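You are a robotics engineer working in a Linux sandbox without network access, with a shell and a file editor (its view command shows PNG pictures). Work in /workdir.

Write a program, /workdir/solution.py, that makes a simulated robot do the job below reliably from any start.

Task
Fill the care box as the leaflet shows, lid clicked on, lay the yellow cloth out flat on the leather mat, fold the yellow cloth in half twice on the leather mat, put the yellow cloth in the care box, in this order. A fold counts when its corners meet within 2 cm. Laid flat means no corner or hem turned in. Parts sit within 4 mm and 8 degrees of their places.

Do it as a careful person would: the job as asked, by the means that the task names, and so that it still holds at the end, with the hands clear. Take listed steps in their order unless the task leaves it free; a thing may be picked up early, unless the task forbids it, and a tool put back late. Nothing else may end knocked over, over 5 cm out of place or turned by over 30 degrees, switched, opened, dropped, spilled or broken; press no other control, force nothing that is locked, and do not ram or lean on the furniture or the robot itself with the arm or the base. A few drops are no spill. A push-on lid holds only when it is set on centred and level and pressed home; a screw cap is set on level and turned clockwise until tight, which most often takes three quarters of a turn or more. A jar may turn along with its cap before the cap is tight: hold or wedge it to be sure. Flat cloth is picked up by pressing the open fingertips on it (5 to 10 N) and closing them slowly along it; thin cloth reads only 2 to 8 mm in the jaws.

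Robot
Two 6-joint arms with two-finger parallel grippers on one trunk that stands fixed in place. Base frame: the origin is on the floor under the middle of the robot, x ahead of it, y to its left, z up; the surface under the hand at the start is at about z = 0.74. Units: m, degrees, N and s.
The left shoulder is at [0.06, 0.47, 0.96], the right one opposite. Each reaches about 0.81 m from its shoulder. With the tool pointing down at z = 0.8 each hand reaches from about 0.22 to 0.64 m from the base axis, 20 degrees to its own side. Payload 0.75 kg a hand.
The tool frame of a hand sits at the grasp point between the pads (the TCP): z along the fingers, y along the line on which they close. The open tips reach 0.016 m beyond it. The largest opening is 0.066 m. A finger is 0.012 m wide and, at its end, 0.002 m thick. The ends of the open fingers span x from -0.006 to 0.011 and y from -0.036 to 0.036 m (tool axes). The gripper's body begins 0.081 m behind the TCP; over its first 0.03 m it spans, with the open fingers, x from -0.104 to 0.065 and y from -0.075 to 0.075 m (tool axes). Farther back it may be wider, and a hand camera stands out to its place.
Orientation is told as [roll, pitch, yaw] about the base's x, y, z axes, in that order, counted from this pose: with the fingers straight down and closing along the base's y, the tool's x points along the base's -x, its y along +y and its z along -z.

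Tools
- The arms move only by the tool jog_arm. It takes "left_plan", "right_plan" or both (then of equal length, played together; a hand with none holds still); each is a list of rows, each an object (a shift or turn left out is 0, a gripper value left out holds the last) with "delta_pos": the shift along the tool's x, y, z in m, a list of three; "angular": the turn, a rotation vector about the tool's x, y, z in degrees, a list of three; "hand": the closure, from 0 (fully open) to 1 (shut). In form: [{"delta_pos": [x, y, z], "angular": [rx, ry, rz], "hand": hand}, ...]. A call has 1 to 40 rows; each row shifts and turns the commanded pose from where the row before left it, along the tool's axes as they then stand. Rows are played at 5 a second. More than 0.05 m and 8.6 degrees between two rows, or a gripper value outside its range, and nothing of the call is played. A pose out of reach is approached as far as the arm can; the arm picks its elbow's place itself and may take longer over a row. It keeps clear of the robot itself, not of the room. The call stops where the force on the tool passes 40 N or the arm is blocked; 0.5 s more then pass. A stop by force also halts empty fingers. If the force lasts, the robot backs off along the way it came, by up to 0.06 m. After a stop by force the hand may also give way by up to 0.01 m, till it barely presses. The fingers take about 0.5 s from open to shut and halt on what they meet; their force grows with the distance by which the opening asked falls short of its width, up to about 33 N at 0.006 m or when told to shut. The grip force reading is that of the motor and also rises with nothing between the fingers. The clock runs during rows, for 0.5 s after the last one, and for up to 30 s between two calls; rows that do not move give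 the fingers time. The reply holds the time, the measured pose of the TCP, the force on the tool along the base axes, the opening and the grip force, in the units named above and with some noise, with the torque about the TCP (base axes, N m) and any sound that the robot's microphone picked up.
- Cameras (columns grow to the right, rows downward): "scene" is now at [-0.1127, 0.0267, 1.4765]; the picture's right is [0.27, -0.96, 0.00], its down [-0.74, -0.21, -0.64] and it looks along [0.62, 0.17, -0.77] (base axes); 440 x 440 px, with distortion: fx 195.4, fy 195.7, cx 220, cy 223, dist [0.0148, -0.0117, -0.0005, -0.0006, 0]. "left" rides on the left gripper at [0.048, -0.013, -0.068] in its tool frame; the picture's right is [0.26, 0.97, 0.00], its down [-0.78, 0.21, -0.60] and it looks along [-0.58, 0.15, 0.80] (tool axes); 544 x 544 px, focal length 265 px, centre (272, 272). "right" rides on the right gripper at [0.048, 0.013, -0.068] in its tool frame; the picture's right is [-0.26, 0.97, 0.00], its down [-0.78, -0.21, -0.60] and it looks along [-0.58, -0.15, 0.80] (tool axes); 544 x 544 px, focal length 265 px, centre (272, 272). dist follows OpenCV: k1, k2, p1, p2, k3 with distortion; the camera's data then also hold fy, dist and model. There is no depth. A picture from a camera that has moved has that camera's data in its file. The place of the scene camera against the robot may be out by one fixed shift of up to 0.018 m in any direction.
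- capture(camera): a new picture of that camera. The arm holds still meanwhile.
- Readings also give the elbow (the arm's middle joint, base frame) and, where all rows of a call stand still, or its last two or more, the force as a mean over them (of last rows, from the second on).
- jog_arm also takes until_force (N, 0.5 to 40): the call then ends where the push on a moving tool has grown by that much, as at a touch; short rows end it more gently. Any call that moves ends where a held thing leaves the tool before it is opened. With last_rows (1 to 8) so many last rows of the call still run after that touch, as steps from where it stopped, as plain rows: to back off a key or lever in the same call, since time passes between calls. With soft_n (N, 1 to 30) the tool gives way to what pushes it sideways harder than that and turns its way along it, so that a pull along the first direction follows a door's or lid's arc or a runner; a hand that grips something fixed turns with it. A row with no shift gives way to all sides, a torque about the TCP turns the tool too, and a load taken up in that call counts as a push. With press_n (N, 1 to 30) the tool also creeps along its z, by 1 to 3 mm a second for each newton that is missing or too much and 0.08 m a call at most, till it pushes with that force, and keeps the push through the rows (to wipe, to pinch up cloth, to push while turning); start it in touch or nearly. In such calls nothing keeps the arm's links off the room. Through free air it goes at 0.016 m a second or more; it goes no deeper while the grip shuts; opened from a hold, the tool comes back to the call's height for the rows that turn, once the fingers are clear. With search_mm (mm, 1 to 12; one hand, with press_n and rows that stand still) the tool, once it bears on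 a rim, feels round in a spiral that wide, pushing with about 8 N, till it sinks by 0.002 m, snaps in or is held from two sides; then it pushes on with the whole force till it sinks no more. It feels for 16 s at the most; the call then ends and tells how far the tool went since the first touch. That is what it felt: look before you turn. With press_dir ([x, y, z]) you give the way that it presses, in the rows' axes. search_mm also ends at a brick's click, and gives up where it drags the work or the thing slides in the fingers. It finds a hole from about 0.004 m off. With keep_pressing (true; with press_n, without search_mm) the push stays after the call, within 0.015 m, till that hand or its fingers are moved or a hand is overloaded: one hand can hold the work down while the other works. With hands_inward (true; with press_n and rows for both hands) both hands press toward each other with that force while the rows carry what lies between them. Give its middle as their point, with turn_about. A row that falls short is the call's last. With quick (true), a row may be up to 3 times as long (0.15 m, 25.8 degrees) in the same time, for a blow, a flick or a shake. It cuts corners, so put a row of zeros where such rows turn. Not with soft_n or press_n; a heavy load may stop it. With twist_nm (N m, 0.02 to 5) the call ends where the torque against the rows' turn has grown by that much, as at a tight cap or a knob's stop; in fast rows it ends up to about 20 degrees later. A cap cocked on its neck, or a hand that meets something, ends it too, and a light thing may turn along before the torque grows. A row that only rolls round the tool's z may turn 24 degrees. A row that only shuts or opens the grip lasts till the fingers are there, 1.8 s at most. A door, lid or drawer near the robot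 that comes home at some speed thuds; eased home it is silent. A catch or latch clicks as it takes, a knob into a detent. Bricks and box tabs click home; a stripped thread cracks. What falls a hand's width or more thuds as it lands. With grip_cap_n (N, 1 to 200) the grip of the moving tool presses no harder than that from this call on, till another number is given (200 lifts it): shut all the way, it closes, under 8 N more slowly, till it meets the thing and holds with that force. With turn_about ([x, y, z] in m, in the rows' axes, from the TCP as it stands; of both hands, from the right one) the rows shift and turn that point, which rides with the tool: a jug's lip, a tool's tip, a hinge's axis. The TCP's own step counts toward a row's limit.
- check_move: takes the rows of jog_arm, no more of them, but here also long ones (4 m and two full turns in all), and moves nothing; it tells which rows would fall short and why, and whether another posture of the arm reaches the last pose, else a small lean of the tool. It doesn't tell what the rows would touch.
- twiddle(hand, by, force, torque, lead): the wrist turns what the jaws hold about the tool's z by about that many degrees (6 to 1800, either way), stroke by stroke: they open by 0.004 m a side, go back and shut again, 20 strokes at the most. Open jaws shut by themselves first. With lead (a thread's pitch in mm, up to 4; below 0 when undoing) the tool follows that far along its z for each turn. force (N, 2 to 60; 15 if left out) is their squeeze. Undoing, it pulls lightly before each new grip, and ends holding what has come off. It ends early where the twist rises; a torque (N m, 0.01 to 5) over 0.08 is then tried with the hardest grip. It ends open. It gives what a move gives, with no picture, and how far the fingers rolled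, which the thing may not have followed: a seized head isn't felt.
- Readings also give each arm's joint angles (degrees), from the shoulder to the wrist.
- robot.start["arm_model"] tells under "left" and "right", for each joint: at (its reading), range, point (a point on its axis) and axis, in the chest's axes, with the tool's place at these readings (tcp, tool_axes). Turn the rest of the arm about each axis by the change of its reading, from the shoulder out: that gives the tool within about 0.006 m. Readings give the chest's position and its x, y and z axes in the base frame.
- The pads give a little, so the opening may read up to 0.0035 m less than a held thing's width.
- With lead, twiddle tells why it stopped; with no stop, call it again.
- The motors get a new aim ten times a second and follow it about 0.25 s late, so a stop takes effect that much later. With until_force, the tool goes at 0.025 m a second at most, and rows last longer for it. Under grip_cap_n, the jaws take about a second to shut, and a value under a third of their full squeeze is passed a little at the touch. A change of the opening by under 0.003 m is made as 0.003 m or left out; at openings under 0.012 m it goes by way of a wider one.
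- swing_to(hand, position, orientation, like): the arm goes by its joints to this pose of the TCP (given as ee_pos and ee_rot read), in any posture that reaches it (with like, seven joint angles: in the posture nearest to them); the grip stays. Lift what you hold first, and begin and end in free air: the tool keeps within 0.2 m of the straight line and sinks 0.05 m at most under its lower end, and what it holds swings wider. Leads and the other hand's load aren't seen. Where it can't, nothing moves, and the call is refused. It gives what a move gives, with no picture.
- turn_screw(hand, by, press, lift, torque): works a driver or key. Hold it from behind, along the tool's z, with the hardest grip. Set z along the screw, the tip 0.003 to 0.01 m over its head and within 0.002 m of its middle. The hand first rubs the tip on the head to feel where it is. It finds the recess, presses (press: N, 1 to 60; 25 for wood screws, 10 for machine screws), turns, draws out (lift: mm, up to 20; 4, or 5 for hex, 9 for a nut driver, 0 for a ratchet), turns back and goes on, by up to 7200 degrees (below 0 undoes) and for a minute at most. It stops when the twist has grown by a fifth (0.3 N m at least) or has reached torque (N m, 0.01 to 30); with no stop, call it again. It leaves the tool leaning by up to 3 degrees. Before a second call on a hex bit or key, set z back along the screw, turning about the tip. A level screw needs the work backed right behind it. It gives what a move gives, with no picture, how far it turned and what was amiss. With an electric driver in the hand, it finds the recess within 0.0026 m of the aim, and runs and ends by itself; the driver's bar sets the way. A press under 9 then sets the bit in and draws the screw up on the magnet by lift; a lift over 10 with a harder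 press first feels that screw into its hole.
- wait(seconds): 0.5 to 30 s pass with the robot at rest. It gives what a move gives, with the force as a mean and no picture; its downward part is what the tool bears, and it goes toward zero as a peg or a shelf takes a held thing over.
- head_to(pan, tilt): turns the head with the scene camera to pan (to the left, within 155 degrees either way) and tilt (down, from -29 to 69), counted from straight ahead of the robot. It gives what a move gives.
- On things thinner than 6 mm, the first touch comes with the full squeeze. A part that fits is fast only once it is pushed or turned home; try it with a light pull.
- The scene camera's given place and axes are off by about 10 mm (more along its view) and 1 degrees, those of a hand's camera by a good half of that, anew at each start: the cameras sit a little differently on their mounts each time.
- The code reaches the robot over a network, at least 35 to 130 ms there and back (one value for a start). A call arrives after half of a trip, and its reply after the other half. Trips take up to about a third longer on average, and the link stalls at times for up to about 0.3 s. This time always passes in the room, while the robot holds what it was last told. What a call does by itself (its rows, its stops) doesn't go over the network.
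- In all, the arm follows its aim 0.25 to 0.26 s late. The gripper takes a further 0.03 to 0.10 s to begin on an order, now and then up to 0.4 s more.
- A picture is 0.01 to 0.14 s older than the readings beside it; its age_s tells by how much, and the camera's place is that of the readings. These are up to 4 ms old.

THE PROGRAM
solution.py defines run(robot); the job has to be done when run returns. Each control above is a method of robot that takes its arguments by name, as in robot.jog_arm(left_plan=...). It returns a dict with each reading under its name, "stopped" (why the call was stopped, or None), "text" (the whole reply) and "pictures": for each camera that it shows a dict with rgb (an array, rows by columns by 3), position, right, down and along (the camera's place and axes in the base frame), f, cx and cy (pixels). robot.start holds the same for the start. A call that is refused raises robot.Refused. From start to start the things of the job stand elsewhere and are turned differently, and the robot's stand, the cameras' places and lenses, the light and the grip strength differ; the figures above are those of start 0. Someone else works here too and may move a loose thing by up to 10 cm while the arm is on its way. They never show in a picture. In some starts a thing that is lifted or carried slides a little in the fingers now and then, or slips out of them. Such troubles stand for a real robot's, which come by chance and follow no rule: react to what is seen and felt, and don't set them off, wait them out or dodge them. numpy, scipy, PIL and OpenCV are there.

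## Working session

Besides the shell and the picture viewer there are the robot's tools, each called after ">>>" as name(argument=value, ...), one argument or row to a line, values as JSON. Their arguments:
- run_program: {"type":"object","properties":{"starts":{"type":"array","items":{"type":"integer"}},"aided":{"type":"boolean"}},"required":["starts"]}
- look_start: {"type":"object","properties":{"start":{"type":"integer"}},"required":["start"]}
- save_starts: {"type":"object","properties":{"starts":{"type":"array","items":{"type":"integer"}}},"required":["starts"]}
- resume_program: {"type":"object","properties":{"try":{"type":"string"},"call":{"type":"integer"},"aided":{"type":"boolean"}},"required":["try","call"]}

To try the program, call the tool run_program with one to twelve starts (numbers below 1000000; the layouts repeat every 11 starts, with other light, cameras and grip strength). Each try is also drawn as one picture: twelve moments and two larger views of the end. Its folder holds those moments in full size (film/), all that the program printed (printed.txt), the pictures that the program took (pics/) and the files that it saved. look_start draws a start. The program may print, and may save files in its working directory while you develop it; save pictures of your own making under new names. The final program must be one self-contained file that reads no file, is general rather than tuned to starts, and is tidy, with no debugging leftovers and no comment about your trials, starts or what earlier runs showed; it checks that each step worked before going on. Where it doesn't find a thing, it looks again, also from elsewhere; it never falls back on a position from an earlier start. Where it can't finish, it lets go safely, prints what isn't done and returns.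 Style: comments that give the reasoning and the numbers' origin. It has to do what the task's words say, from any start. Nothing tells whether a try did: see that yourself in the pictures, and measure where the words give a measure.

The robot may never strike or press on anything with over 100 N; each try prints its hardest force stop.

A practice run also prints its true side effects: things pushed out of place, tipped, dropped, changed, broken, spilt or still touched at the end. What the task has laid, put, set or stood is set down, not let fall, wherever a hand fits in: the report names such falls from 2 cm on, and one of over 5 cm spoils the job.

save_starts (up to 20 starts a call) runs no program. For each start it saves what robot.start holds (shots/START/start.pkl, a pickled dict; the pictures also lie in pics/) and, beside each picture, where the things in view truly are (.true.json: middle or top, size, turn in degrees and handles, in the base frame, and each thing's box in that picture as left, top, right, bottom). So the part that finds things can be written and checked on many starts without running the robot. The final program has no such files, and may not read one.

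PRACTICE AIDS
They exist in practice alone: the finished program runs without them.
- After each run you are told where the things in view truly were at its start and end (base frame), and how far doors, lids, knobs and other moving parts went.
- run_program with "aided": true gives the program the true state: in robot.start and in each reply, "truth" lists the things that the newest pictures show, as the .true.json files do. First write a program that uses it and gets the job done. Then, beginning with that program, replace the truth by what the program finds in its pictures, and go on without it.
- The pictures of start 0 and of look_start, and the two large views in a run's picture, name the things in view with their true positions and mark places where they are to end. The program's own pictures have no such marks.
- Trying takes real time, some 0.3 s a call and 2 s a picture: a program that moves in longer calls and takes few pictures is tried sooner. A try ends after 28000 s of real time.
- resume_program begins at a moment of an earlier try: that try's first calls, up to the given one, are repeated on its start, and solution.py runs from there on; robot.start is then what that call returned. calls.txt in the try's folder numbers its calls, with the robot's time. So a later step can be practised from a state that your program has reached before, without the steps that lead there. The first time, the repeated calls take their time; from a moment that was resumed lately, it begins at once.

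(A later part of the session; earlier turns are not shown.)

```bash
cd /workdir; cat src/i_cloth.py
```

```text
# ----------------------------------------------------------------------------
# Handling the cloth
# ----------------------------------------------------------------------------
PRESS_REACH = 0.575      # a hand that presses needs some bend left in its arm
GATHER = 0.044           # the least opening that raises a pleat: narrower, the cloth stays flat
INSIDE = 0.011           # from a hem to the fingers' middle
SLACK = 0.004
SQUEEZE = 15             # well over the friction of the pressed fingertips


class Cloth:
    """Lays the cloth out, folds it twice and puts it into the box."""

    def __init__(self, body, eyes):
        self.body, self.eyes = body, eyes
        self.z = eyes.mat[2] + 0.001
        # The cloth's place: on the mat's near right part, where both hands reach its sides.
        self.middle = at_height(eyes.mat, self.z) - [0.025, 0.01, 0]

    # -- single moves ------------------------------------------------------------
    def carried(self, hand, point, yaw):
        """The most upright pose with the fingertips at a point."""
        return at_tips(point, self.body.arms[hand].leaning(np.asarray(point), yaw))

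    def touching(self, hand, point, yaw, least=0.0, level=True):
        """The pose with the fingertips' lowest edge on a point."""
        axes = self.body.arms[hand].leaning(point, yaw, level, least, PRESS_REACH)
        pos, axes = at_tips(point, axes)
        return pos + 0.0045 * np.clip(axes[2, 0] / 0.15, -1, 1) * axes[:, 0], axes

    def come_down(self, hand, pose, opening, within=0.001):
        body = self.body
        body.travel(hand, *raised(pose, 0.03), opening=opening)
        body.move(hand, raised(pose, 0.012), step=0.02)
        body.settle(hand, within=within, tries=3)
        if body.move(hand, raised(pose, 0.001), step=0.01):
            raise Miss("the fingers met something hard")

    def holds(self, hand):
        return 0.0007 < self.body.width(hand) < 0.025

    def pinch(self, hand, pose, opening=GATHER, shift=np.zeros(3), squeeze=SQUEEZE):
        """Presses the open fingertips on the cloth and closes them slowly, while the hand shifts."""
        body = self.body
        self.come_down(hand, pose, opening)
        body.press(hand, 7, [{}] * 5)
        note("   pinch", hand, (1000 * (body.pose(hand)[0] - pose[0])).round(1), round(attitude_parts(pose[1])[1]))
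        pos, axes = body.aim[hand]
        rows = body.rows(hand, [(pos + t * shift, axes) for t in np.linspace(0, 1, 8)[1:]])
        for row, width in zip(rows, np.linspace(opening, 0, 8)[1:]):
            row["hand"] = 1 - width / MAX_OPEN
        body.press(hand, 7, rows + [{}], grip_cap_n=squeeze)
        if body.width(hand) > 0.006:            # a pleat that settles reads as a slip, and ends the call
            body.press(hand, 7, [{"hand": 1.0}, {}, {}], grip_cap_n=200)
        note("   width", body.width(hand))
        return self.holds(hand)

    def plough(self, edge, inward, thick, opening=0.05):
        """Grips all layers at an edge; a pinch from above takes only the top one.

        One finger stands still on the cloth and pins its layers.  The other, lower by
        the cloth's thickness, comes along the mat and ploughs the edge up against it.
        """
        yaw = wrap(bearing(inward) + 90, 180)
        pos, axes = self.touching("left", at_height(edge, self.z + thick / 2) + (opening / 2 - 0.005) * inward, yaw)
        turned = rot(thick / opening * np.cross(inward, UP)) @ axes
        return self.pinch("left", (pos + TIP * (axes - turned)[:, 2], turned), opening, 0.6 * opening * inward, 200)

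    def rub(self, hand, force, *way, step=0.006):
        """Presses on where the hand stands, and goes on pressing through some poses."""
        body, poses = self.body, []
        body.press(hand, force + 3, [{}] * 4)   # the joints' friction may pass for a lighter touch
        for pose in way:
            poses += body.line(hand, poses[-1] if poses else body.aim[hand], pose, step, turn=6)
        body.press(hand, force, body.rows(hand, poses))

    def carry(self, *way, step=0.02):
        """Moves the hands that hold the cloth through {hand: pose} way points."""
        body, hands = self.body, list(way[0])
        if len(hands) == 2:
            stopped = body.move_both(*way, step=step)
        else:
            stopped = body.move(hands[0], *(goal[hands[0]] for goal in way), step=step)
        if stopped or not all(self.holds(hand) for hand in hands):
            raise Miss("the cloth slipped")

    def let_go(self, hands, opening, back, rise=0.05):
        """Opens the fingers slowly, draws them out along their length, and rises upright."""
        body, plans = self.body, {}
        body.set_opening(hands, opening, 3)
        for hand in hands:
            start = pos, axes = body.aim[hand]
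            out = pos - back * axes[:, 2], axes
            above = self.carried(hand, out[0] + axes @ PAD + rise * UP, attitude_parts(axes)[0])
            plans[hand] = body.rows(hand, body.line(hand, start, out, 0.01) + body.line(hand, out, above, 0.02))
        body.play(plans)
        body.set_opening(hands, MAX_OPEN, grip_cap_n=200)

    def unhand(self, hand, outward):
        """Lets go of a hem that stands up between leaning fingers.

        The lower finger backs away level, so that the hem slides down its face and is not dragged.
        """
        body = self.body
        pos, axes = body.aim[hand]
        apart = axes[:, 1] * np.sign(axes[:, 1] @ outward)
        body.set_opening([hand], 0.012)         # opening reads as a slip, and would end the next call
        widths = np.linspace(0.012, 0.06, 6)
        rows = body.rows(hand, [(pos + w / 2 * (apart - 2 * apart[2] * UP), axes) for w in widths])
        for row, width in zip(rows, widths):
            row["hand"] = 1 - width / MAX_OPEN
        if body.play({hand: rows + [{}]}):
            body.set_opening([hand], widths[-1], 2)
        body.shift(hand, 0.05 * UP, step=0.015)
        body.set_opening([hand], MAX_OPEN, grip_cap_n=200)

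    def slide(self, start, end, yaw, turn=0.0):
        """Shifts and turns the folded cloth under the open fingertips: its layers cling to each other."""
        self.come_down("left", at_tips(start + 0.002 * UP, attitude(yaw)), MAX_OPEN, within=0.002)
        self.rub("left", 3, *(at_tips(start + t * (end - start) + 0.003 * UP, attitude(yaw + t * turn)) for t in (0.5, 1)))
        self.body.shift("left", 0.04 * UP, step=0.015)

    def set_down(self, places, pull=0.0):
        """Undoes pinches.  `places` gives each hand's point and the way to its free end of cloth.

        The free end hangs from the fingers, so the hand lands moving away from it.  Then
        the fingers open under pressure, and the outer one draws the pleat flat.
        """
        body, landing, plans = self.body, {}, {}
        for hand, (point, outward) in places.items():
            axes = body.arms[hand].leaning(point - 0.012 * outward * np.sign(outward @ (body.arms[hand].shoulder - point)), attitude_parts(body.aim[hand][1])[0], True, reach=PRESS_REACH)
            landing[hand] = at_tips(point - 0.012 * outward + 0.002 * UP, axes)
        self.carry({hand: (pos + 0.012 * places[hand][1] + 0.02 * UP, axes) for hand, (pos, axes) in landing.items()})
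        body.settle(*places, within=0.003)
        self.carry(landing, step=0.008)
        for hand, (pos, axes) in landing.items():
            outward, slope = places[hand][1], abs(axes[2, 1])
            drawn = pos + (0.012 + pull) * outward
            widths = np.linspace(0, GATHER, 7)[1:]
            poses = [(pos + t * (drawn - pos), axes) for t in (0, 0, 0, 0.5, 1)]
            poses += [(drawn + w / 2 * (outward + slope * UP), axes) for w in widths]
            plans[hand] = body.rows(hand, poses) + [{}]
            for row, width in zip(plans[hand][5:], widths):
                row["hand"] = 1 - width / MAX_OPEN
        if body.play(plans, press_n=4):         # opening reads as a slip
            body.set_opening(list(places), GATHER, 2)
        note("   set down", [(1000 * (body.pose(h)[0] - body.aim[h][0])).round().tolist() + [round(1000 * body.fingertips(h)[2])] for h in places])
        body.play({hand: body.rows(hand, body.line(hand, body.aim[hand], raised(body.aim[hand], 0.05), 0.015)) for hand in places})
        body.set_opening(list(places), MAX_OPEN, grip_cap_n=200)

    # -- looking -----------------------------------------------------------------
    def rough_look(self):
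        return Sheet([self.eyes.overview()], Area((0.22, -0.45), (0.72, 0.68), 0.003), self.z + 0.005)

    def look(self, target, distance, height=0.0):
        """The outline from two sides, so that the fingers hide none of it."""
        self.body.park("right")
        views = [self.eyes.look("left", target - [0.1 * distance, 0, 0], 1.14 * distance, -105, tilt=12),
                 self.eyes.look("left", target, distance, 0, tilt=-4)]
        return Sheet([view for view in views if view], Area.around(target, 0.6 * distance, 0.001), self.z + height)

    def close_look(self, hand, place, within):
        """The corner nearest to a place, seen from above by the hand that is to pinch it."""
        for turn in (0, -50, 50):
            view = self.eyes.look(hand, place, 0.22, self.body.arms[hand].outward(place) + turn)
            found = seen_corners(view, Area.around(place, 0.12, 0.0007), self.z) if view else []
            found = [corner for corner in found if norm(corner.tip - place) < within]
            if found:
                return min(found, key=lambda corner: norm(corner.tip - place))
        raise Miss("a corner of the cloth was lost from sight")

    def hand_for(self, place):
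        return "right" if place[1] < self.middle[1] - 0.16 else "left"

    def corners(self, target):
        """The tips of the corners that lie low: these show at the same place from two sides."""
        hand, found = self.hand_for(target), []
        out = self.body.arms[hand].outward(target)
        for turn in (-75, 0, 75):
            view = self.eyes.look(hand, target, 0.32, out + turn)
            found += seen_corners(view, Area.around(target, 0.27, 0.001), self.z) if view else []
        note("   seen", [((1000 * c.tip[:2]).round().tolist(), [round(bearing(h)) for h in c.hems], np.round(c.lengths, 3).tolist()) for c in found])
        return [corner.tip for corner in found if sum(norm(corner.tip - other.tip) < 0.008 for other in found) > 1]

    # -- laying out --------------------------------------------------------------
    def corner_grip(self, hand, corner, hem):
        """The pose that gathers one of a corner's two hems, right beside the corner."""
        point = corner.tip + (GATHER / 2 + 0.009) * corner.hems[hem] + INSIDE * corner.hems[1 - hem]
        out = self.body.arms[hand].outward(point)
        return self.touching(hand, point, out + wrap(bearing(corner.hems[hem]) + 90 - out, 180))

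    def pinch_corner(self, hand, corner, hem=None):
        """Returns the hand's yaw against the hem, which is the one that runs to the right unless told."""
        hem = np.argmin([way[1] for way in corner.hems]) if hem is None else hem
        pose = self.corner_grip(hand, corner, hem)
        if not (self.body.arms[hand].reaches(*pose) and self.pinch(hand, pose)):
            raise Miss("a corner of the cloth was not gripped")
        return wrap(attitude_parts(pose[1])[0] - bearing(corner.hems[hem]))

    def draw_out(self, tip):
        """Lays the cloth down in a line to the right of one corner, and returns that corner's place.

        The right hand only drags it along the table's near edge.  The left hand has room
        to lift it till it hangs free, which undoes whatever folds it has.
        """
        hand = self.hand_for(tip + [0, 0.07, 0])
        self.body.park(*(other for other in HANDS if other != hand))
        self.pinch_corner(hand, self.close_look(hand, tip, 0.015))
        start, yaw = self.body.fingertips(hand), attitude_parts(self.body.aim[hand][1])[0]
        if hand == "right":
            # It lands wholly on the mat, as pressed fingertips catch on the mat's edge.
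            goal = np.array([0.325, self.eyes.mat[1] - MAT_SIZE[1] / 2 + 0.024, self.z])
            way = [(at_height(start, self.z + 0.03), yaw), (goal + [0.005, -0.09, 0.03], 0)]
        else:
            goal = np.array([0.38, self.middle[1] + 0.05, self.z])
            way = [(start + 0.2 * UP, yaw), (goal + [0, -0.2, 0.42], 0), (goal + [0, -0.31, 0.37], 0)]
        self.carry(*({hand: self.carried(hand, point, yaw)} for point, yaw in way + [(goal + 0.03 * UP, 0)]))
        self.set_down({hand: (goal, heading(90))})
        return goal + [-0.012, GATHER + 0.009, 0]

    def spread(self, left, right):
        """Lifts the cloth by two neighbouring corners and lays it on the mat, towards the robot."""
        body = self.body
        body.park()
        right = self.close_look("right", right, 0.02)
        body.park()
        left = self.close_look("left", left, 0.05)
        yaws = {"left": self.pinch_corner("left", left, 1), "right": self.pinch_corner("right", right, 0)}
        note("   yaws", yaws)
        apart = CLOTH_SIDE - 2 * INSIDE - SLACK
        edge = self.middle - [CLOTH_SIDE / 2, 0, 0]

        def both(ahead, height, aside=0.0, narrower=0.0):
            return {hand: self.carried(hand, edge + [ahead, aside + side * (apart - narrower) / 2, height], yaws[hand])
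                    for hand, side in zip(HANDS, (1, -1))}

        aside = (left.tip[1] + right.tip[1]) / 2 - edge[1]
        probe("pinched")
        self.carry({hand: raised(body.aim[hand], 0.05) for hand in HANDS},
                   both(0.065, 0.26, 0.8 * aside, 0.03), both(0.105, 0.36, 0.45 * aside, 0.01), both(0.245, 0.31), step=0.025)
        self.carry(both(0.29, 0.275), both(0.17, 0.19), both(0.05, 0.1), both(-0.018, 0.055), both(-0.04, 0.02))
        body.set_opening(HANDS, 0.03, 2)
        body.move_both(both(-0.046, 0.03), both(-0.04, 0.08), step=0.015)
        body.set_opening(HANDS, MAX_OPEN, grip_cap_n=200)

    def draw_back(self):
        """Draws the cloth to its place by the middle of its far hem."""
        end = self.middle + [CLOTH_SIDE / 2 - 0.012, 0, 0]
        for _ in range(3):
            sheet = self.look(self.middle - [0.02, 0, 0], 0.42)
            start = sheet.edge((sheet.corners[1] + sheet.corners[2]) / 2, sheet.ahead) - 0.012 * sheet.ahead
            if norm(start - end) < 0.018:
                break
            self.come_down("left", self.touching("left", start, 0, level=False), 0.0, within=0.002)
            self.rub("left", 4, raised(self.touching("left", end, 0, level=False), 0.001))
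            self.body.shift("left", 0.03 * UP, step=0.015)
            self.body.set_opening(["left"], MAX_OPEN)
        return sheet

    def is_flat(self, sheet):
        return sheet.is_rectangle(CLOTH_SIDE, CLOTH_SIDE, 0.024) and sheet.angles.max() < 112 and sheet.share > 0.93

    def lay_out(self, rounds=12):
        """Works on the cloth, from whatever state, till it lies flat at its place."""
        lead, tried, spreads = None, [], 0
        for _ in range(rounds):
            try:
                sheet = self.rough_look()
                note("rough", sheet.centre, round(sheet.share, 2))
                if sheet.share > 0.8 and spreads < 3:
                    sheet = self.look(sheet.centre, 0.42)
                    tell("flat", sheet)
                    if self.is_flat(sheet) and norm(sheet.centre - self.middle) < 0.02 and abs(sheet.yaw) < 6:
                        return sheet
                    pair = sheet.corners[[3, 0]]
                else:
                    tips = self.corners(sheet.centre)
                    partners = [tip for tip in tips if lead is not None and 0.19 < norm(tip - lead) < 0.32]
                    if not partners:
                        fresh = [tip for tip in tips if all(norm(tip - other) > 0.02 for other in tried)]
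                        tried.append(min(fresh or tips or sheet.corners, key=lambda tip: tip[0]))
                        lead, spreads = None, 0
                        lead = self.draw_out(tried[-1])
                        continue
                    pair = lead, min(partners, key=lambda tip: tip[0])
                lead, spreads = None, spreads + 1
                self.spread(*pair)
                sheet = self.draw_back()
                tell("flat", sheet)
                if self.is_flat(sheet) and abs(sheet.yaw) < 6:
                    return sheet
            except Miss as miss:
                self.recover(miss)
        raise Trouble("the cloth does not lie flat")

    def recover(self, miss):
        """Lowers what the hands still hold of the cloth, and lets go."""
        print(f"{miss}; trying again")
        body, plans = self.body, {}
        for hand in HANDS:
            if self.holds(hand):
                low = self.carried(hand, at_height(body.fingertips(hand), self.z + 0.03), attitude_parts(body.aim[hand][1])[0])
                plans[hand] = body.rows(hand, body.line(hand, body.aim[hand], low, 0.02))
        if plans:
            body.play(plans)
        body.back_off(*HANDS)

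    # -- folding -----------------------------------------------------------------
    def side_grips(self, sheet):
        """The middles of the left and right sides, and the way from the right one to the left one."""
        corners = sheet.corners
        middles = {"right": (corners[0] + corners[1]) / 2, "left": (corners[2] + corners[3]) / 2}
        left = unit(middles["left"] - middles["right"])
        return sheet.edge(middles["left"], left), sheet.edge(middles["right"], -left), left

    def drape(self, left, back=0.11, end=0.08, first=38, last=45, keep=False, held=None):
        """Lifts the cloth by its middle line, and lays the two hanging halves down together.

        The hands come down on a shallow slope towards the robot, so the halves trail
        behind them and are drawn equally taut.
        """
        body, near = self.body, np.cross(UP, left)
        held = held or {hand: (body.fingertips(hand), body.pose(hand)[1]) for hand in HANDS}

        def both(nearer, height, lean):
            turn = rot(np.radians(lean) * np.cross(UP, near))
            return {hand: (tips + nearer * near + height * UP - TIP * turn @ axes[:, 2], turn @ axes)
                    for hand, (tips, axes) in held.items()}

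        self.carry(both(0, 0.165, 8), step=0.015)
        probe("hang")
        self.carry(both(-back, 0.16, first), *(both((back + end) * t - back, 0.15 - 0.134 * t, first + (last - first) * t)
                                              for t in np.linspace(0, 1, 6)), step=0.012)
        probe("down")
        if not keep:
            self.let_go(HANDS, 0.02, 0.025)
        return held

    def fold_once(self, sheet):
        left_side, right_side, left = self.side_grips(sheet)
        if not (self.pinch("left", self.touching("left", left_side - INSIDE * left, bearing(-left)))
                and self.pinch("right", self.touching("right", right_side + INSIDE * left, bearing(left), 24))):
            raise Miss("the cloth's sides were not gripped")
        self.drape(left)
        sheet = self.look(self.middle, 0.34, 0.001)
        tell("once", sheet)
        if not sheet.is_rectangle(0.48 * CLOTH_SIDE, CLOTH_SIDE, 0.022):
            raise Miss("the first fold is uneven")
        return sheet

    def turn_across(self, sheet):
        """Turns the strip by a quarter, so that its fold lies along the mat's right side."""
        place = self.middle - [0, CLOTH_SIDE / 4, 0]
        turn = 90 - sheet.yaw
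        for _ in range(3):
            self.slide(sheet.centre, place, -30 - turn / 2, turn)
            sheet = self.look(place, 0.36, 0.001)
            tell("once", sheet)
            turn = 90 * (sheet.sides[1] > sheet.sides[0]) - sheet.yaw
            if abs(turn) < 8 and norm(sheet.centre - place) < 0.015:
                return sheet
        raise Miss("the cloth could not be turned")

    def fold_twice(self, sheet, opening=0.04, away=25, **k):
        body = self.body
        sheet = self.turn_across(sheet)
        hems, crease, left = self.side_grips(sheet)
        if not self.plough(hems, -left, 0.0035, opening):
            raise Miss("the cloth's hems were not gripped")
        probe("ploughed")
        axes = rot(np.radians(away) * np.cross(UP, left)) @ body.aim["left"][1]
        self.carry({"left": (body.fingertips("left") + 0.004 * UP - TIP * axes[:, 2], axes)})
        if not self.pinch("right", self.touching("right", crease + INSIDE * left, bearing(left), 28), 0.05, squeeze=200):
            raise Miss("the cloth's fold was not gripped")
        probe("pinched")
        self.drape(left, **k)
        sheet = self.look(sheet.centre, 0.28, 0.004)
        tell("twice", sheet)
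        if not sheet.is_rectangle(0.49 * CLOTH_SIDE, 0.49 * CLOTH_SIDE, 0.018):
            raise Miss("the second fold is uneven")
        return sheet

    def fold(self):
        for _ in range(4):
            try:
                return self.fold_twice(self.fold_once(self.lay_out()))
            except Miss as miss:
                self.recover(miss)
        raise Trouble("the cloth is not folded")

    # -- into the box ------------------------------------------------------------
    def stow(self, sheet):
        """Drags the cloth into the tray by its first fold: held at any other edge, its layers shift."""
        tray = placed(self.eyes.find_box(), [*TRAY, BOX_FLOOR - BOX_HEIGHT])
        place = np.array([tray[0], self.middle[1] + 0.03, sheet.centre[2]])
        self.slide(sheet.centre, place, sheet.yaw, -95 - sheet.yaw)
        sheet = self.look(place, 0.28, 0.004)
        tell("turned", sheet)
        edge = sheet.edge(sheet.centre, sheet.left)
        if not self.plough(edge, -sheet.left, 0.006, 0.035):
            raise Miss("the folded cloth was not gripped")
        probe("shut")
        way = [[tray[0], edge[1] + 0.02, self.z + 0.042], tray + [0, -0.09, 0.04], tray + [0, -0.02, 0.035], tray + [0, 0.045, 0.017]]
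        for point in way:
            self.carry({"left": at_tips(point, attitude(0))}, step=0.015)
            probe("in")
        self.let_go(["left"], 0.03, 0.0)
        for _ in range(3):
            sheet = self.look(tray, 0.28, tray[2] - self.z + 0.005)
            tell("stowed", sheet)
            gap = at_height(tray - sheet.centre, 0)
            if norm(gap) < 0.012:
                break
            start = sheet.centre + 0.03 * unit(gap)
            self.slide(start, start + gap, -90)
```

```bash
cd /workdir; grep -n "def fold_twice" -A48 dev/i_cloth_v2.txt; echo ------; cat dev/t_v1.py; echo -----; cat dev/t_v2.py; echo ----; cat dev/lib.py; echo ----; cat dev/t_all.py; cat dev/nn.sh; cat dev/lg.py; cat dev/at.py dev/pp.py
```

```text
328:    def fold_twice(self, sheet):
329-        """Takes both layers at the right end and lays them on the left end.
330-
331-        A pinch from above takes the upper layer only.  So one finger stands still on
332-        the cloth, and the other, a little lower, ploughs both hems up from the mat.
333-        That leaves a pucker, which does no harm if it is far from the four corners.
334-        """
335-        body, left = self.body, sheet.left
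336-        end = sheet.edge(sheet.corners[1] - 0.095 * sheet.ahead, -left)
337-        if not self.plough(end, left, 0.0035):
338-            raise Miss("the cloth's end was not gripped")
339-        start, axes = body.fingertips("left"), body.pose("left")[1]
340-        note("   held", (start - end) @ left - 0.005)
341-        goal = sheet.edge(sheet.corners[2] - 0.083 * sheet.ahead, left) - 0.034 * left + 0.016 * UP
342-        way = []
343-        for t in np.linspace(0.1, 1, 10):
344-            # The strong lean in mid-air tips the loose corners over to the right side.
345-            turned = rot(-np.radians(np.interp(t, [0, 0.55, 0.7, 1], [0, 67, 68, 49])) * sheet.ahead) @ axes
346-            tips = start + (goal - start) * (1 - np.cos(np.pi * t)) / 2 + 0.09 * np.sin(np.pi * t) * UP
347-            way.append({"left": (tips - TIP * turned[:, 2], turned)})
348-        self.carry(*way, step=0.015)
349-        body.settle("left", within=0.002, tries=2)
350-        self.unhand("left", left)
351-        sheet = self.look(sheet.centre + 0.07 * left, 0.28, 0.004)
352-        tell("twice", sheet)
353-        if not sheet.is_rectangle(0.49 * CLOTH_SIDE, 0.49 * CLOTH_SIDE, 0.018):
354-            raise Miss("the second fold is uneven")
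355-        return sheet
356-
357-    def fold(self):
358-        for _ in range(4):
359-            try:
360-                return self.fold_twice(self.fold_once(self.lay_out()))
361-            except Miss as miss:
362-                self.recover(miss)
363-        raise Trouble("the cloth is not folded")
364-
365-    # -- into the box ------------------------------------------------------------
366-    def stow(self, sheet):
367-        """Drags the cloth into the tray by its first fold: held at any other edge, its layers shift."""
368-        tray = placed(self.eyes.find_box(), [*TRAY, BOX_FLOOR - BOX_HEIGHT])
369-        place = np.array([tray[0], self.middle[1] + 0.03, sheet.centre[2]])
370-        self.slide(sheet.centre, place, sheet.yaw, -95 - sheet.yaw)
371-        sheet = self.look(place, 0.28, 0.004)
372-        tell("turned", sheet)
373-        edge = sheet.edge(sheet.centre, sheet.left)
374-        if not self.plough(edge, -sheet.left, 0.006, 0.035):
375-            raise Miss("the folded cloth was not gripped")
376-        probe("shut")
------
from t_all import *
def pr(x,tag):
    x.r.tag='probe '+tag; x.r.capture(camera='scene'); x.r.tag=''
    c=[o for o in x.r.truth or [] if o['name']=='yellow cloth']
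    if not c: return note('Q',tag,'unseen')
    C=np.array(c[0]['own_corners'])*1000; g=lambda i,j:(C[i]-C[j]).round().astype(int).tolist()
    note('Q',tag,'D-A',g(3,0),'C-B',g(2,1),*(['B-A',g(1,0),'C-D',g(2,3)] if tag[0]=='2' else ['A',C[0].round().astype(int).tolist(),'B',C[1].round().astype(int).tolist()]),'top',round(1000*c[0]['top_z']))
def flat(x,c):
    Kit(x.b,x.e).place_box()
    return c.lay_out(4)
def fold1(x,c,sheet,squeeze,variants):
    body, corners = c.body, sheet.corners
    middles = {"right": (corners[0] + corners[1]) / 2, "left": (corners[2] + corners[3]) / 2}
    left = unit(middles["left"] - middles["right"]); near = np.cross(UP, left)
    spots = {"left": sheet.edge(middles["left"], left) - 0.011 * left, "right": sheet.edge(middles["right"], -left) + 0.011 * left}
    if not (c.pinch("left", c.touching("left", spots["left"], bearing(-left)),squeeze=squeeze)
            and c.pinch("right", c.touching("right", spots["right"], bearing(left), 24),squeeze=squeeze)): raise Miss("the cloth's sides were not gripped")
    held = {hand: (body.fingertips(hand), body.pose(hand)[1]) for hand in HANDS}
    note('   moved',[(1000*(held[h][0]-spots[h])).round().tolist() for h in HANDS])
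    def both(nearer, height, lean):
        turn = rot(np.radians(lean) * np.cross(UP, near))
        return {hand: (tips + nearer * near + height * UP - TIP * turn @ axes[:, 2], turn @ axes) for hand, (tips, axes) in held.items()}
    for k,v in enumerate(variants):
        c.carry(both(0.04*(k>0), 0.165, 0), step=0.015)
        if k==0: pr(x,'1 hang')
        if v==0:
            c.carry(both(-0.05, 0.16, 20), *(both(0.125 * t - 0.04, 0.135 - 0.119 * t, 20 + 25 * t) for t in np.linspace(0, 1, 6)), step=0.012); pr(x,'1 V0')
            c.carry(both(0.135,0.016,45),step=0.012); pr(x,'1 V0+drag')
        if v==1:
            c.carry(both(-0.07, 0.16, 30), *(both(0.205 * t - 0.07, 0.15 - 0.134 * t, 30 + 15 * t) for t in np.linspace(0, 1, 6)), step=0.012); pr(x,'1 V1')
        if v==2:
            c.carry(both(-0.04, 0.16, 0), *(both(0.175 * t - 0.04, 0.15 - 0.134 * t, 45 * t**2) for t in np.linspace(0, 1, 6)), step=0.012); pr(x,'1 V2')
    c.let_go(HANDS, 0.02, 0.025); pr(x,'1 end')
    sheet = c.look(c.middle-[0.04,0,0], 0.34, 0.001); tell("once", sheet)
    return sheet
def fold2(x,c,sheet,a,opening,variants):
    body, left, ahead = c.body, sheet.left, sheet.ahead
    end = sheet.edge(sheet.corners[1] - a * ahead, -left)
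    if not c.plough(end, left, 0.0035, opening): raise Miss("the cloth's end was not gripped")
    pr(x,'2 shut')
    start, axes = body.fingertips("left"), body.pose("left")[1]
    goal = sheet.edge(sheet.corners[2] - (a-0.006) * ahead, left) - (opening-0.016) * left + 0.016 * UP
    def at(tips,lean):
        turned = rot(-np.radians(lean) * ahead) @ axes
        return {"left": (tips - TIP * turned[:, 2], turned)}
    arc=lambda t: at(start + (goal - start) * (1 - np.cos(np.pi * t)) / 2 + 0.09 * np.sin(np.pi * t) * UP, np.interp(t, [0, 0.55, 0.7, 1], [0, 67, 68, 49]))
    c.carry(*map(arc,np.linspace(0.1,0.5,5)),step=0.015)
    for k,v in enumerate(variants):
        if k: c.carry(at(goal+0.07*UP-0.03*left,55),arc(0.5),step=0.015)
        if v is None: c.carry(*map(arc,np.linspace(0.6,1,5)),step=0.015)
        else:
            cx,cy,h=v; off=cx*ahead+cy*left
            c.carry(at(goal+0.5*off-0.04*left+(h+0.03)*UP,60),at(goal+off+h*UP,58),at(goal+0.3*off+0.15*h*UP,49),at(goal,49),step=0.012)
        pr(x,f'2 {v}')
    body.settle("left", within=0.002, tries=2)
    c.unhand("left", left); pr(x,'2 end')
    sheet = c.look(sheet.centre + 0.07 * left, 0.28, 0.004); tell("twice", sheet)
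def go(x):
    c=Cloth(x.b,x.e); i=START if START<11 else 11
    s=flat(x,c)
    s=fold1(x,c,s,(15,200)[i%2],[(0,1,2),(1,2,0),(2,0,1)][i%3])
    a=(0.04,0.06,0.085)[i//4]; h=0.025+0.6*a
    V=[(0.04,0,h),(0.03,0.03,h),(0,0.04,h),None]; V=V[i%4:]+V[:i%4]
    note('a',a); fold2(x,c,s,a,0.04,V)
-----
from t_all import *
def go(x):
    c=Cloth(x.b,x.e); i=START if START<11 else 11
    Kit(x.b,x.e).place_box(); s=c.lay_out(3); s=c.fold_once(s)
    J=dict(opening=(0.035,0.05)[i%2],away=(15,28)[i//2%2],first=30,last=(30,40)[i//4%2]); note(J)
    try: c.fold_twice(s,**J)
    finally: probe('end')
----
import sys,pickle,time,glob
import builtins
REC=[None]
def note(*a):
    with open('notes.txt','a') as f: builtins.print(REC[0].n if REC[0] else '',*a,file=f)
def probe(tag):
    r=REC[0]; r.tag='probe '+tag; r.capture(camera='scene'); r.tag=''
    c=[o for o in r.truth or [] if o['name']=='yellow cloth']
    if c:
        C=np.array(c[0]['own_corners'])*1000; g=lambda i,j:(C[i]-C[j]).round().astype(int).tolist(); note('   P',tag,'DA',g(3,0),'CB',g(2,1),'BA',g(1,0),'A',C[0].round().astype(int).tolist(),'top',round(1000*c[0]['top_z']))
def tell(tag,s):
    mm=lambda a:(1000*np.array(a)).round().astype(int).tolist()
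    c=[o for o in REC[0].truth or [] if o['name']=='yellow cloth']; t=''
    if c:
        c=c[0]; C=np.array(c['own_corners'])[:,:2]; d=np.linalg.norm(C[:,None]-C,axis=2); u=np.sort(d[np.triu_indices(4,1)])
        t='TRUE %s z%d '%(c.get('lies_open'),1000*c['top_z'])+str(mm(u if tag=='flat' else u[:2] if tag=='once' else u))
    note(tag,'%.3f'%s.share,mm(s.sides),mm(s.diagonals),s.angles.round().astype(int).tolist(),mm(s.centre[:2]),round(s.yaw),t)
for f in sorted(glob.glob('/workdir/src/[a-y]_*.py')): exec(compile(open(f).read(),f,'exec'))
np.set_printoptions(precision=3,suppress=True,linewidth=200)
sys.path.insert(0,'/workdir/dev')
from mont import mont
def load(run): return pickle.load(open(glob.glob(f'/workdir/runs/{run}/data.pkl')[0],'rb'))
def T(truth,name): return [o for o in truth if o['name']==name][0]
def rd(st,h): return np.array(st[h+'_ee_pos']),Rotation.from_euler('xyz',st[h+'_ee_rot'],degrees=True).as_matrix()@FINGERS_DOWN
def setup(d):
    st=d['start']; arms={h:Arm(h,st) for h in HANDS}
    cams={h:Camera(st['pictures'][h],arms[h],rd(st,h)) for h in HANDS}; cams['scene']=Camera(st['pictures']['scene'])
    return arms,cams
def draw(view,pts=(),scale=2,cols=((0,255,0),(0,0,255),(255,0,0),(255,255,0))):
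    im=cv2.resize(np.clip(view.rgb[...,::-1],0,255).astype(np.uint8),None,fx=scale,fy=scale,interpolation=cv2.INTER_CUBIC)
    for P,c in zip(pts,cols):
        for p in np.reshape(P,(-1,2)):
            if np.all(abs(p)<2000): cv2.circle(im,tuple(np.round(((p+0.5)*scale-0.5)*16).astype(int)),int(12*scale**0.5),c,-1,cv2.LINE_AA,4)
    return im
def views(run):
    d=load(run); arms,cams=setup(d); c=d['cal']
    for h in HANDS: arms[h].offsets=c['off'][h]
    for n,(a,b,m) in c['cams'].items(): cams[n].error=a; cams[n].grey=b; cams[n].mount=m
    for h in HANDS:
        P=[p for p in d['pics'][:18] if p['cam']==h]
        if len(P)>5: cams[h].fingers=cv2.dilate(np.float32(np.max([p['rgb'] for p in P],0).mean(2)<0.5*cams[h].grey[2]),np.ones((9,9)))
    return d,(lambda i:View(d['pics'][i],cams[d['pics'][i]['cam']]))

def tpose(d,i,name,start):
    t=[o for o in d['pics'][i]['truth'] if o['name']==name]
    if not t: return None
    t=t[0]; m=d['cal']['mat']; p=at_height(t['centre'],t['foot_top_z'][1])-[0.455,0.195+0.05*(start%11==8),0.742]
    return np.r_[placed(m,p),t['yaw']+m[3],t['tilt'],0]

def tpose_(t,d,start):
    m=d['cal']['mat']; return placed(m,at_height(t['centre'],t['foot_top_z'][1])-[0.455,0.195+0.05*(start%11==8),0.742])
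----
from ex import *
def tr(x,tag):
    """true corners by the newest picture"""
    if not x.r.truth: return
    c=[o for o in x.r.truth if o['name']=='yellow cloth']
    if not c: return note('TRUE',tag,'unseen')
    c=c[0]; C=np.array(c['own_corners'])
    g=lambda i,j:((C[i]-C[j])[:2]*1000).round().astype(int).tolist()
    note('TRUE',tag,(C*1000).round().astype(int).tolist(),c.get('lies_open'),c.get('top_z'),'' if tag=='flat' else [g(0,3),g(1,2)]+([] if tag=='once' else [g(0,1),g(3,2)]))
def kit(x):
    k=Kit(x.b,x.e)
    for part in (TIN,LID,BRUSH):
        k.fill(part); note('IN',part.name)
    x.b.park(); note('KIT DONE')
def cloth(x):
    c=Cloth(x.b,x.e); c.stow(c.fold()); tr(x,'in'); x.b.park()
#!/bin/bash
# nn.sh RUN [grep -v pattern]
for d in $(ls -d /workdir/runs/$1_start* | sort -t t -k3 -n); do echo "== ${d##*start}"; grep -v "seen\|rough\|yaws\|   pinch\|File\|^    \|Traceback\|left the tool\|held \[\|hook\|down \[\|check${2:+\|$2}" $d/notes.txt | cut -c1-170 | sed 's/, /,/g' | awk '/width/{w=w" "$3; next} {if(w){printf "[w%s] ",w; w=""} print}'; done
import sys; sys.path.insert(0,'/workdir/dev')
from lib import *
d,V=views(sys.argv[1]); a,b=int(sys.argv[2]),int(sys.argv[3]); arms,_=setup(d)
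for h in HANDS: arms[h].offsets=d['cal']['off'][h]
for l in d['log']:
    if a<=l['n']<=b:
        p,A=arms[l['h']].true_pose(*l['read']); c=(l['cmd'][0]-l['read'][0])*1000
        print(l['n'],l['h'][0],(p*1000).round(1),np.round(attitude_parts(A),1),'cmd-read',c.round(1),l['rows'],{k:v for k,v in l['o'].items() if k!='press_dir'} or '',(l['stop'] or '')[:30])
"""top views at note tags: at.py RUN[,RUN] tag[|tag] cols [x0 y0 x1 y1 cell] ; env K = which occurrences"""
import sys,os,re; sys.path.insert(0,'/workdir/dev')
from lib import *
a=sys.argv; box=[float(v) for v in a[4:9]] if len(a)>4 else [0.26,0.0,0.62,0.37,0.0012]
ims=[];lab=[]
for r in [q for r in a[1].split(',') for q in sorted(glob.glob(f'/workdir/runs/{r}'+('' if '_' in r else '*')))]:
    ns=[(int(l.split()[0]),l.split()[1]) for l in open(r+'/notes.txt') if re.match(r'\d+ (%s) '%a[2],l)]
    if 'K' in os.environ: ns=eval('ns[%s]'%os.environ['K'])
    if not ns: continue
    r=r.split('/')[-1]; d,V=views(r); start=int(r.split('start')[1]); dy=0.05*(start%11==8)
    for n,tag in ns:
        i=max(i for i,p in enumerate(d['pics']) if p['n']<=n and p['cam']!='scene')
        v=V(i); A=Area((box[0],box[1]+dy),(box[2],box[3]+dy),box[4]); im=np.clip(v.flatten(v.rgb,A,d['cal']['mat'][2]+0.001),0,255).astype(np.uint8)[::-1,::-1,::-1].copy()
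        t=[o for o in d['pics'][i]['truth'] or [] if o['name']=='yellow cloth']
        if t:
            m=d['cal']['mat']
            for k,c in enumerate(t[0]['own_corners']):
                p=placed(m,np.array(c)-[0.455,0.195+dy,0.742]); q=np.array(A.shape)-1-(p[:2]-A.low)/A.cell
                cv2.circle(im,(int(q[1]),int(q[0])),2,(255,0,0),-1); cv2.putText(im,'ABCD'[k],(int(q[1])+3,int(q[0])-3),0,0.4,(255,0,0),1)
        ims.append(im); lab.append(f"{r[:3]}_{start} {tag} n{n}")
mont(ims,'/workdir/dev/m.png',cols=int(a[3]),size=ims[0].shape[1::-1],labels=lab); print(len(ims))
"""raw pictures: pp.py RUN[,RUN] 'indices or tag' cols [x0 y0 x1 y1 scale]"""
import sys; sys.path.insert(0,'/workdir/dev')
from lib import *
a=sys.argv; ims=[];lab=[]
for r in a[1].split(','):
    r=glob.glob(f'/workdir/runs/{r}*')[0].split('/')[-1]; d=load(r)
    idx=eval(a[2]) if a[2][0]=='[' else [i for i,p in enumerate(d['pics']) if any(t in p['tag'] for t in a[2].split('|'))]
    for i in idx:
        im=d['pics'][i]['rgb'][...,::-1]
        if len(a)>4:
            x0,y0,x1,y1=map(int,a[4:8]); im=cv2.resize(im[y0:y1,x0:x1],None,fx=float(a[8]),fy=float(a[8]),interpolation=cv2.INTER_CUBIC)
        ims.append(np.ascontiguousarray(im)); lab.append(f"{r[:3]}_{r.split('start')[1]} {i} n{d['pics'][i]['n']}")
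mont(ims,'/workdir/dev/m.png',cols=int(a[3]),size=ims[0].shape[1::-1],labels=lab); print(len(ims))
```

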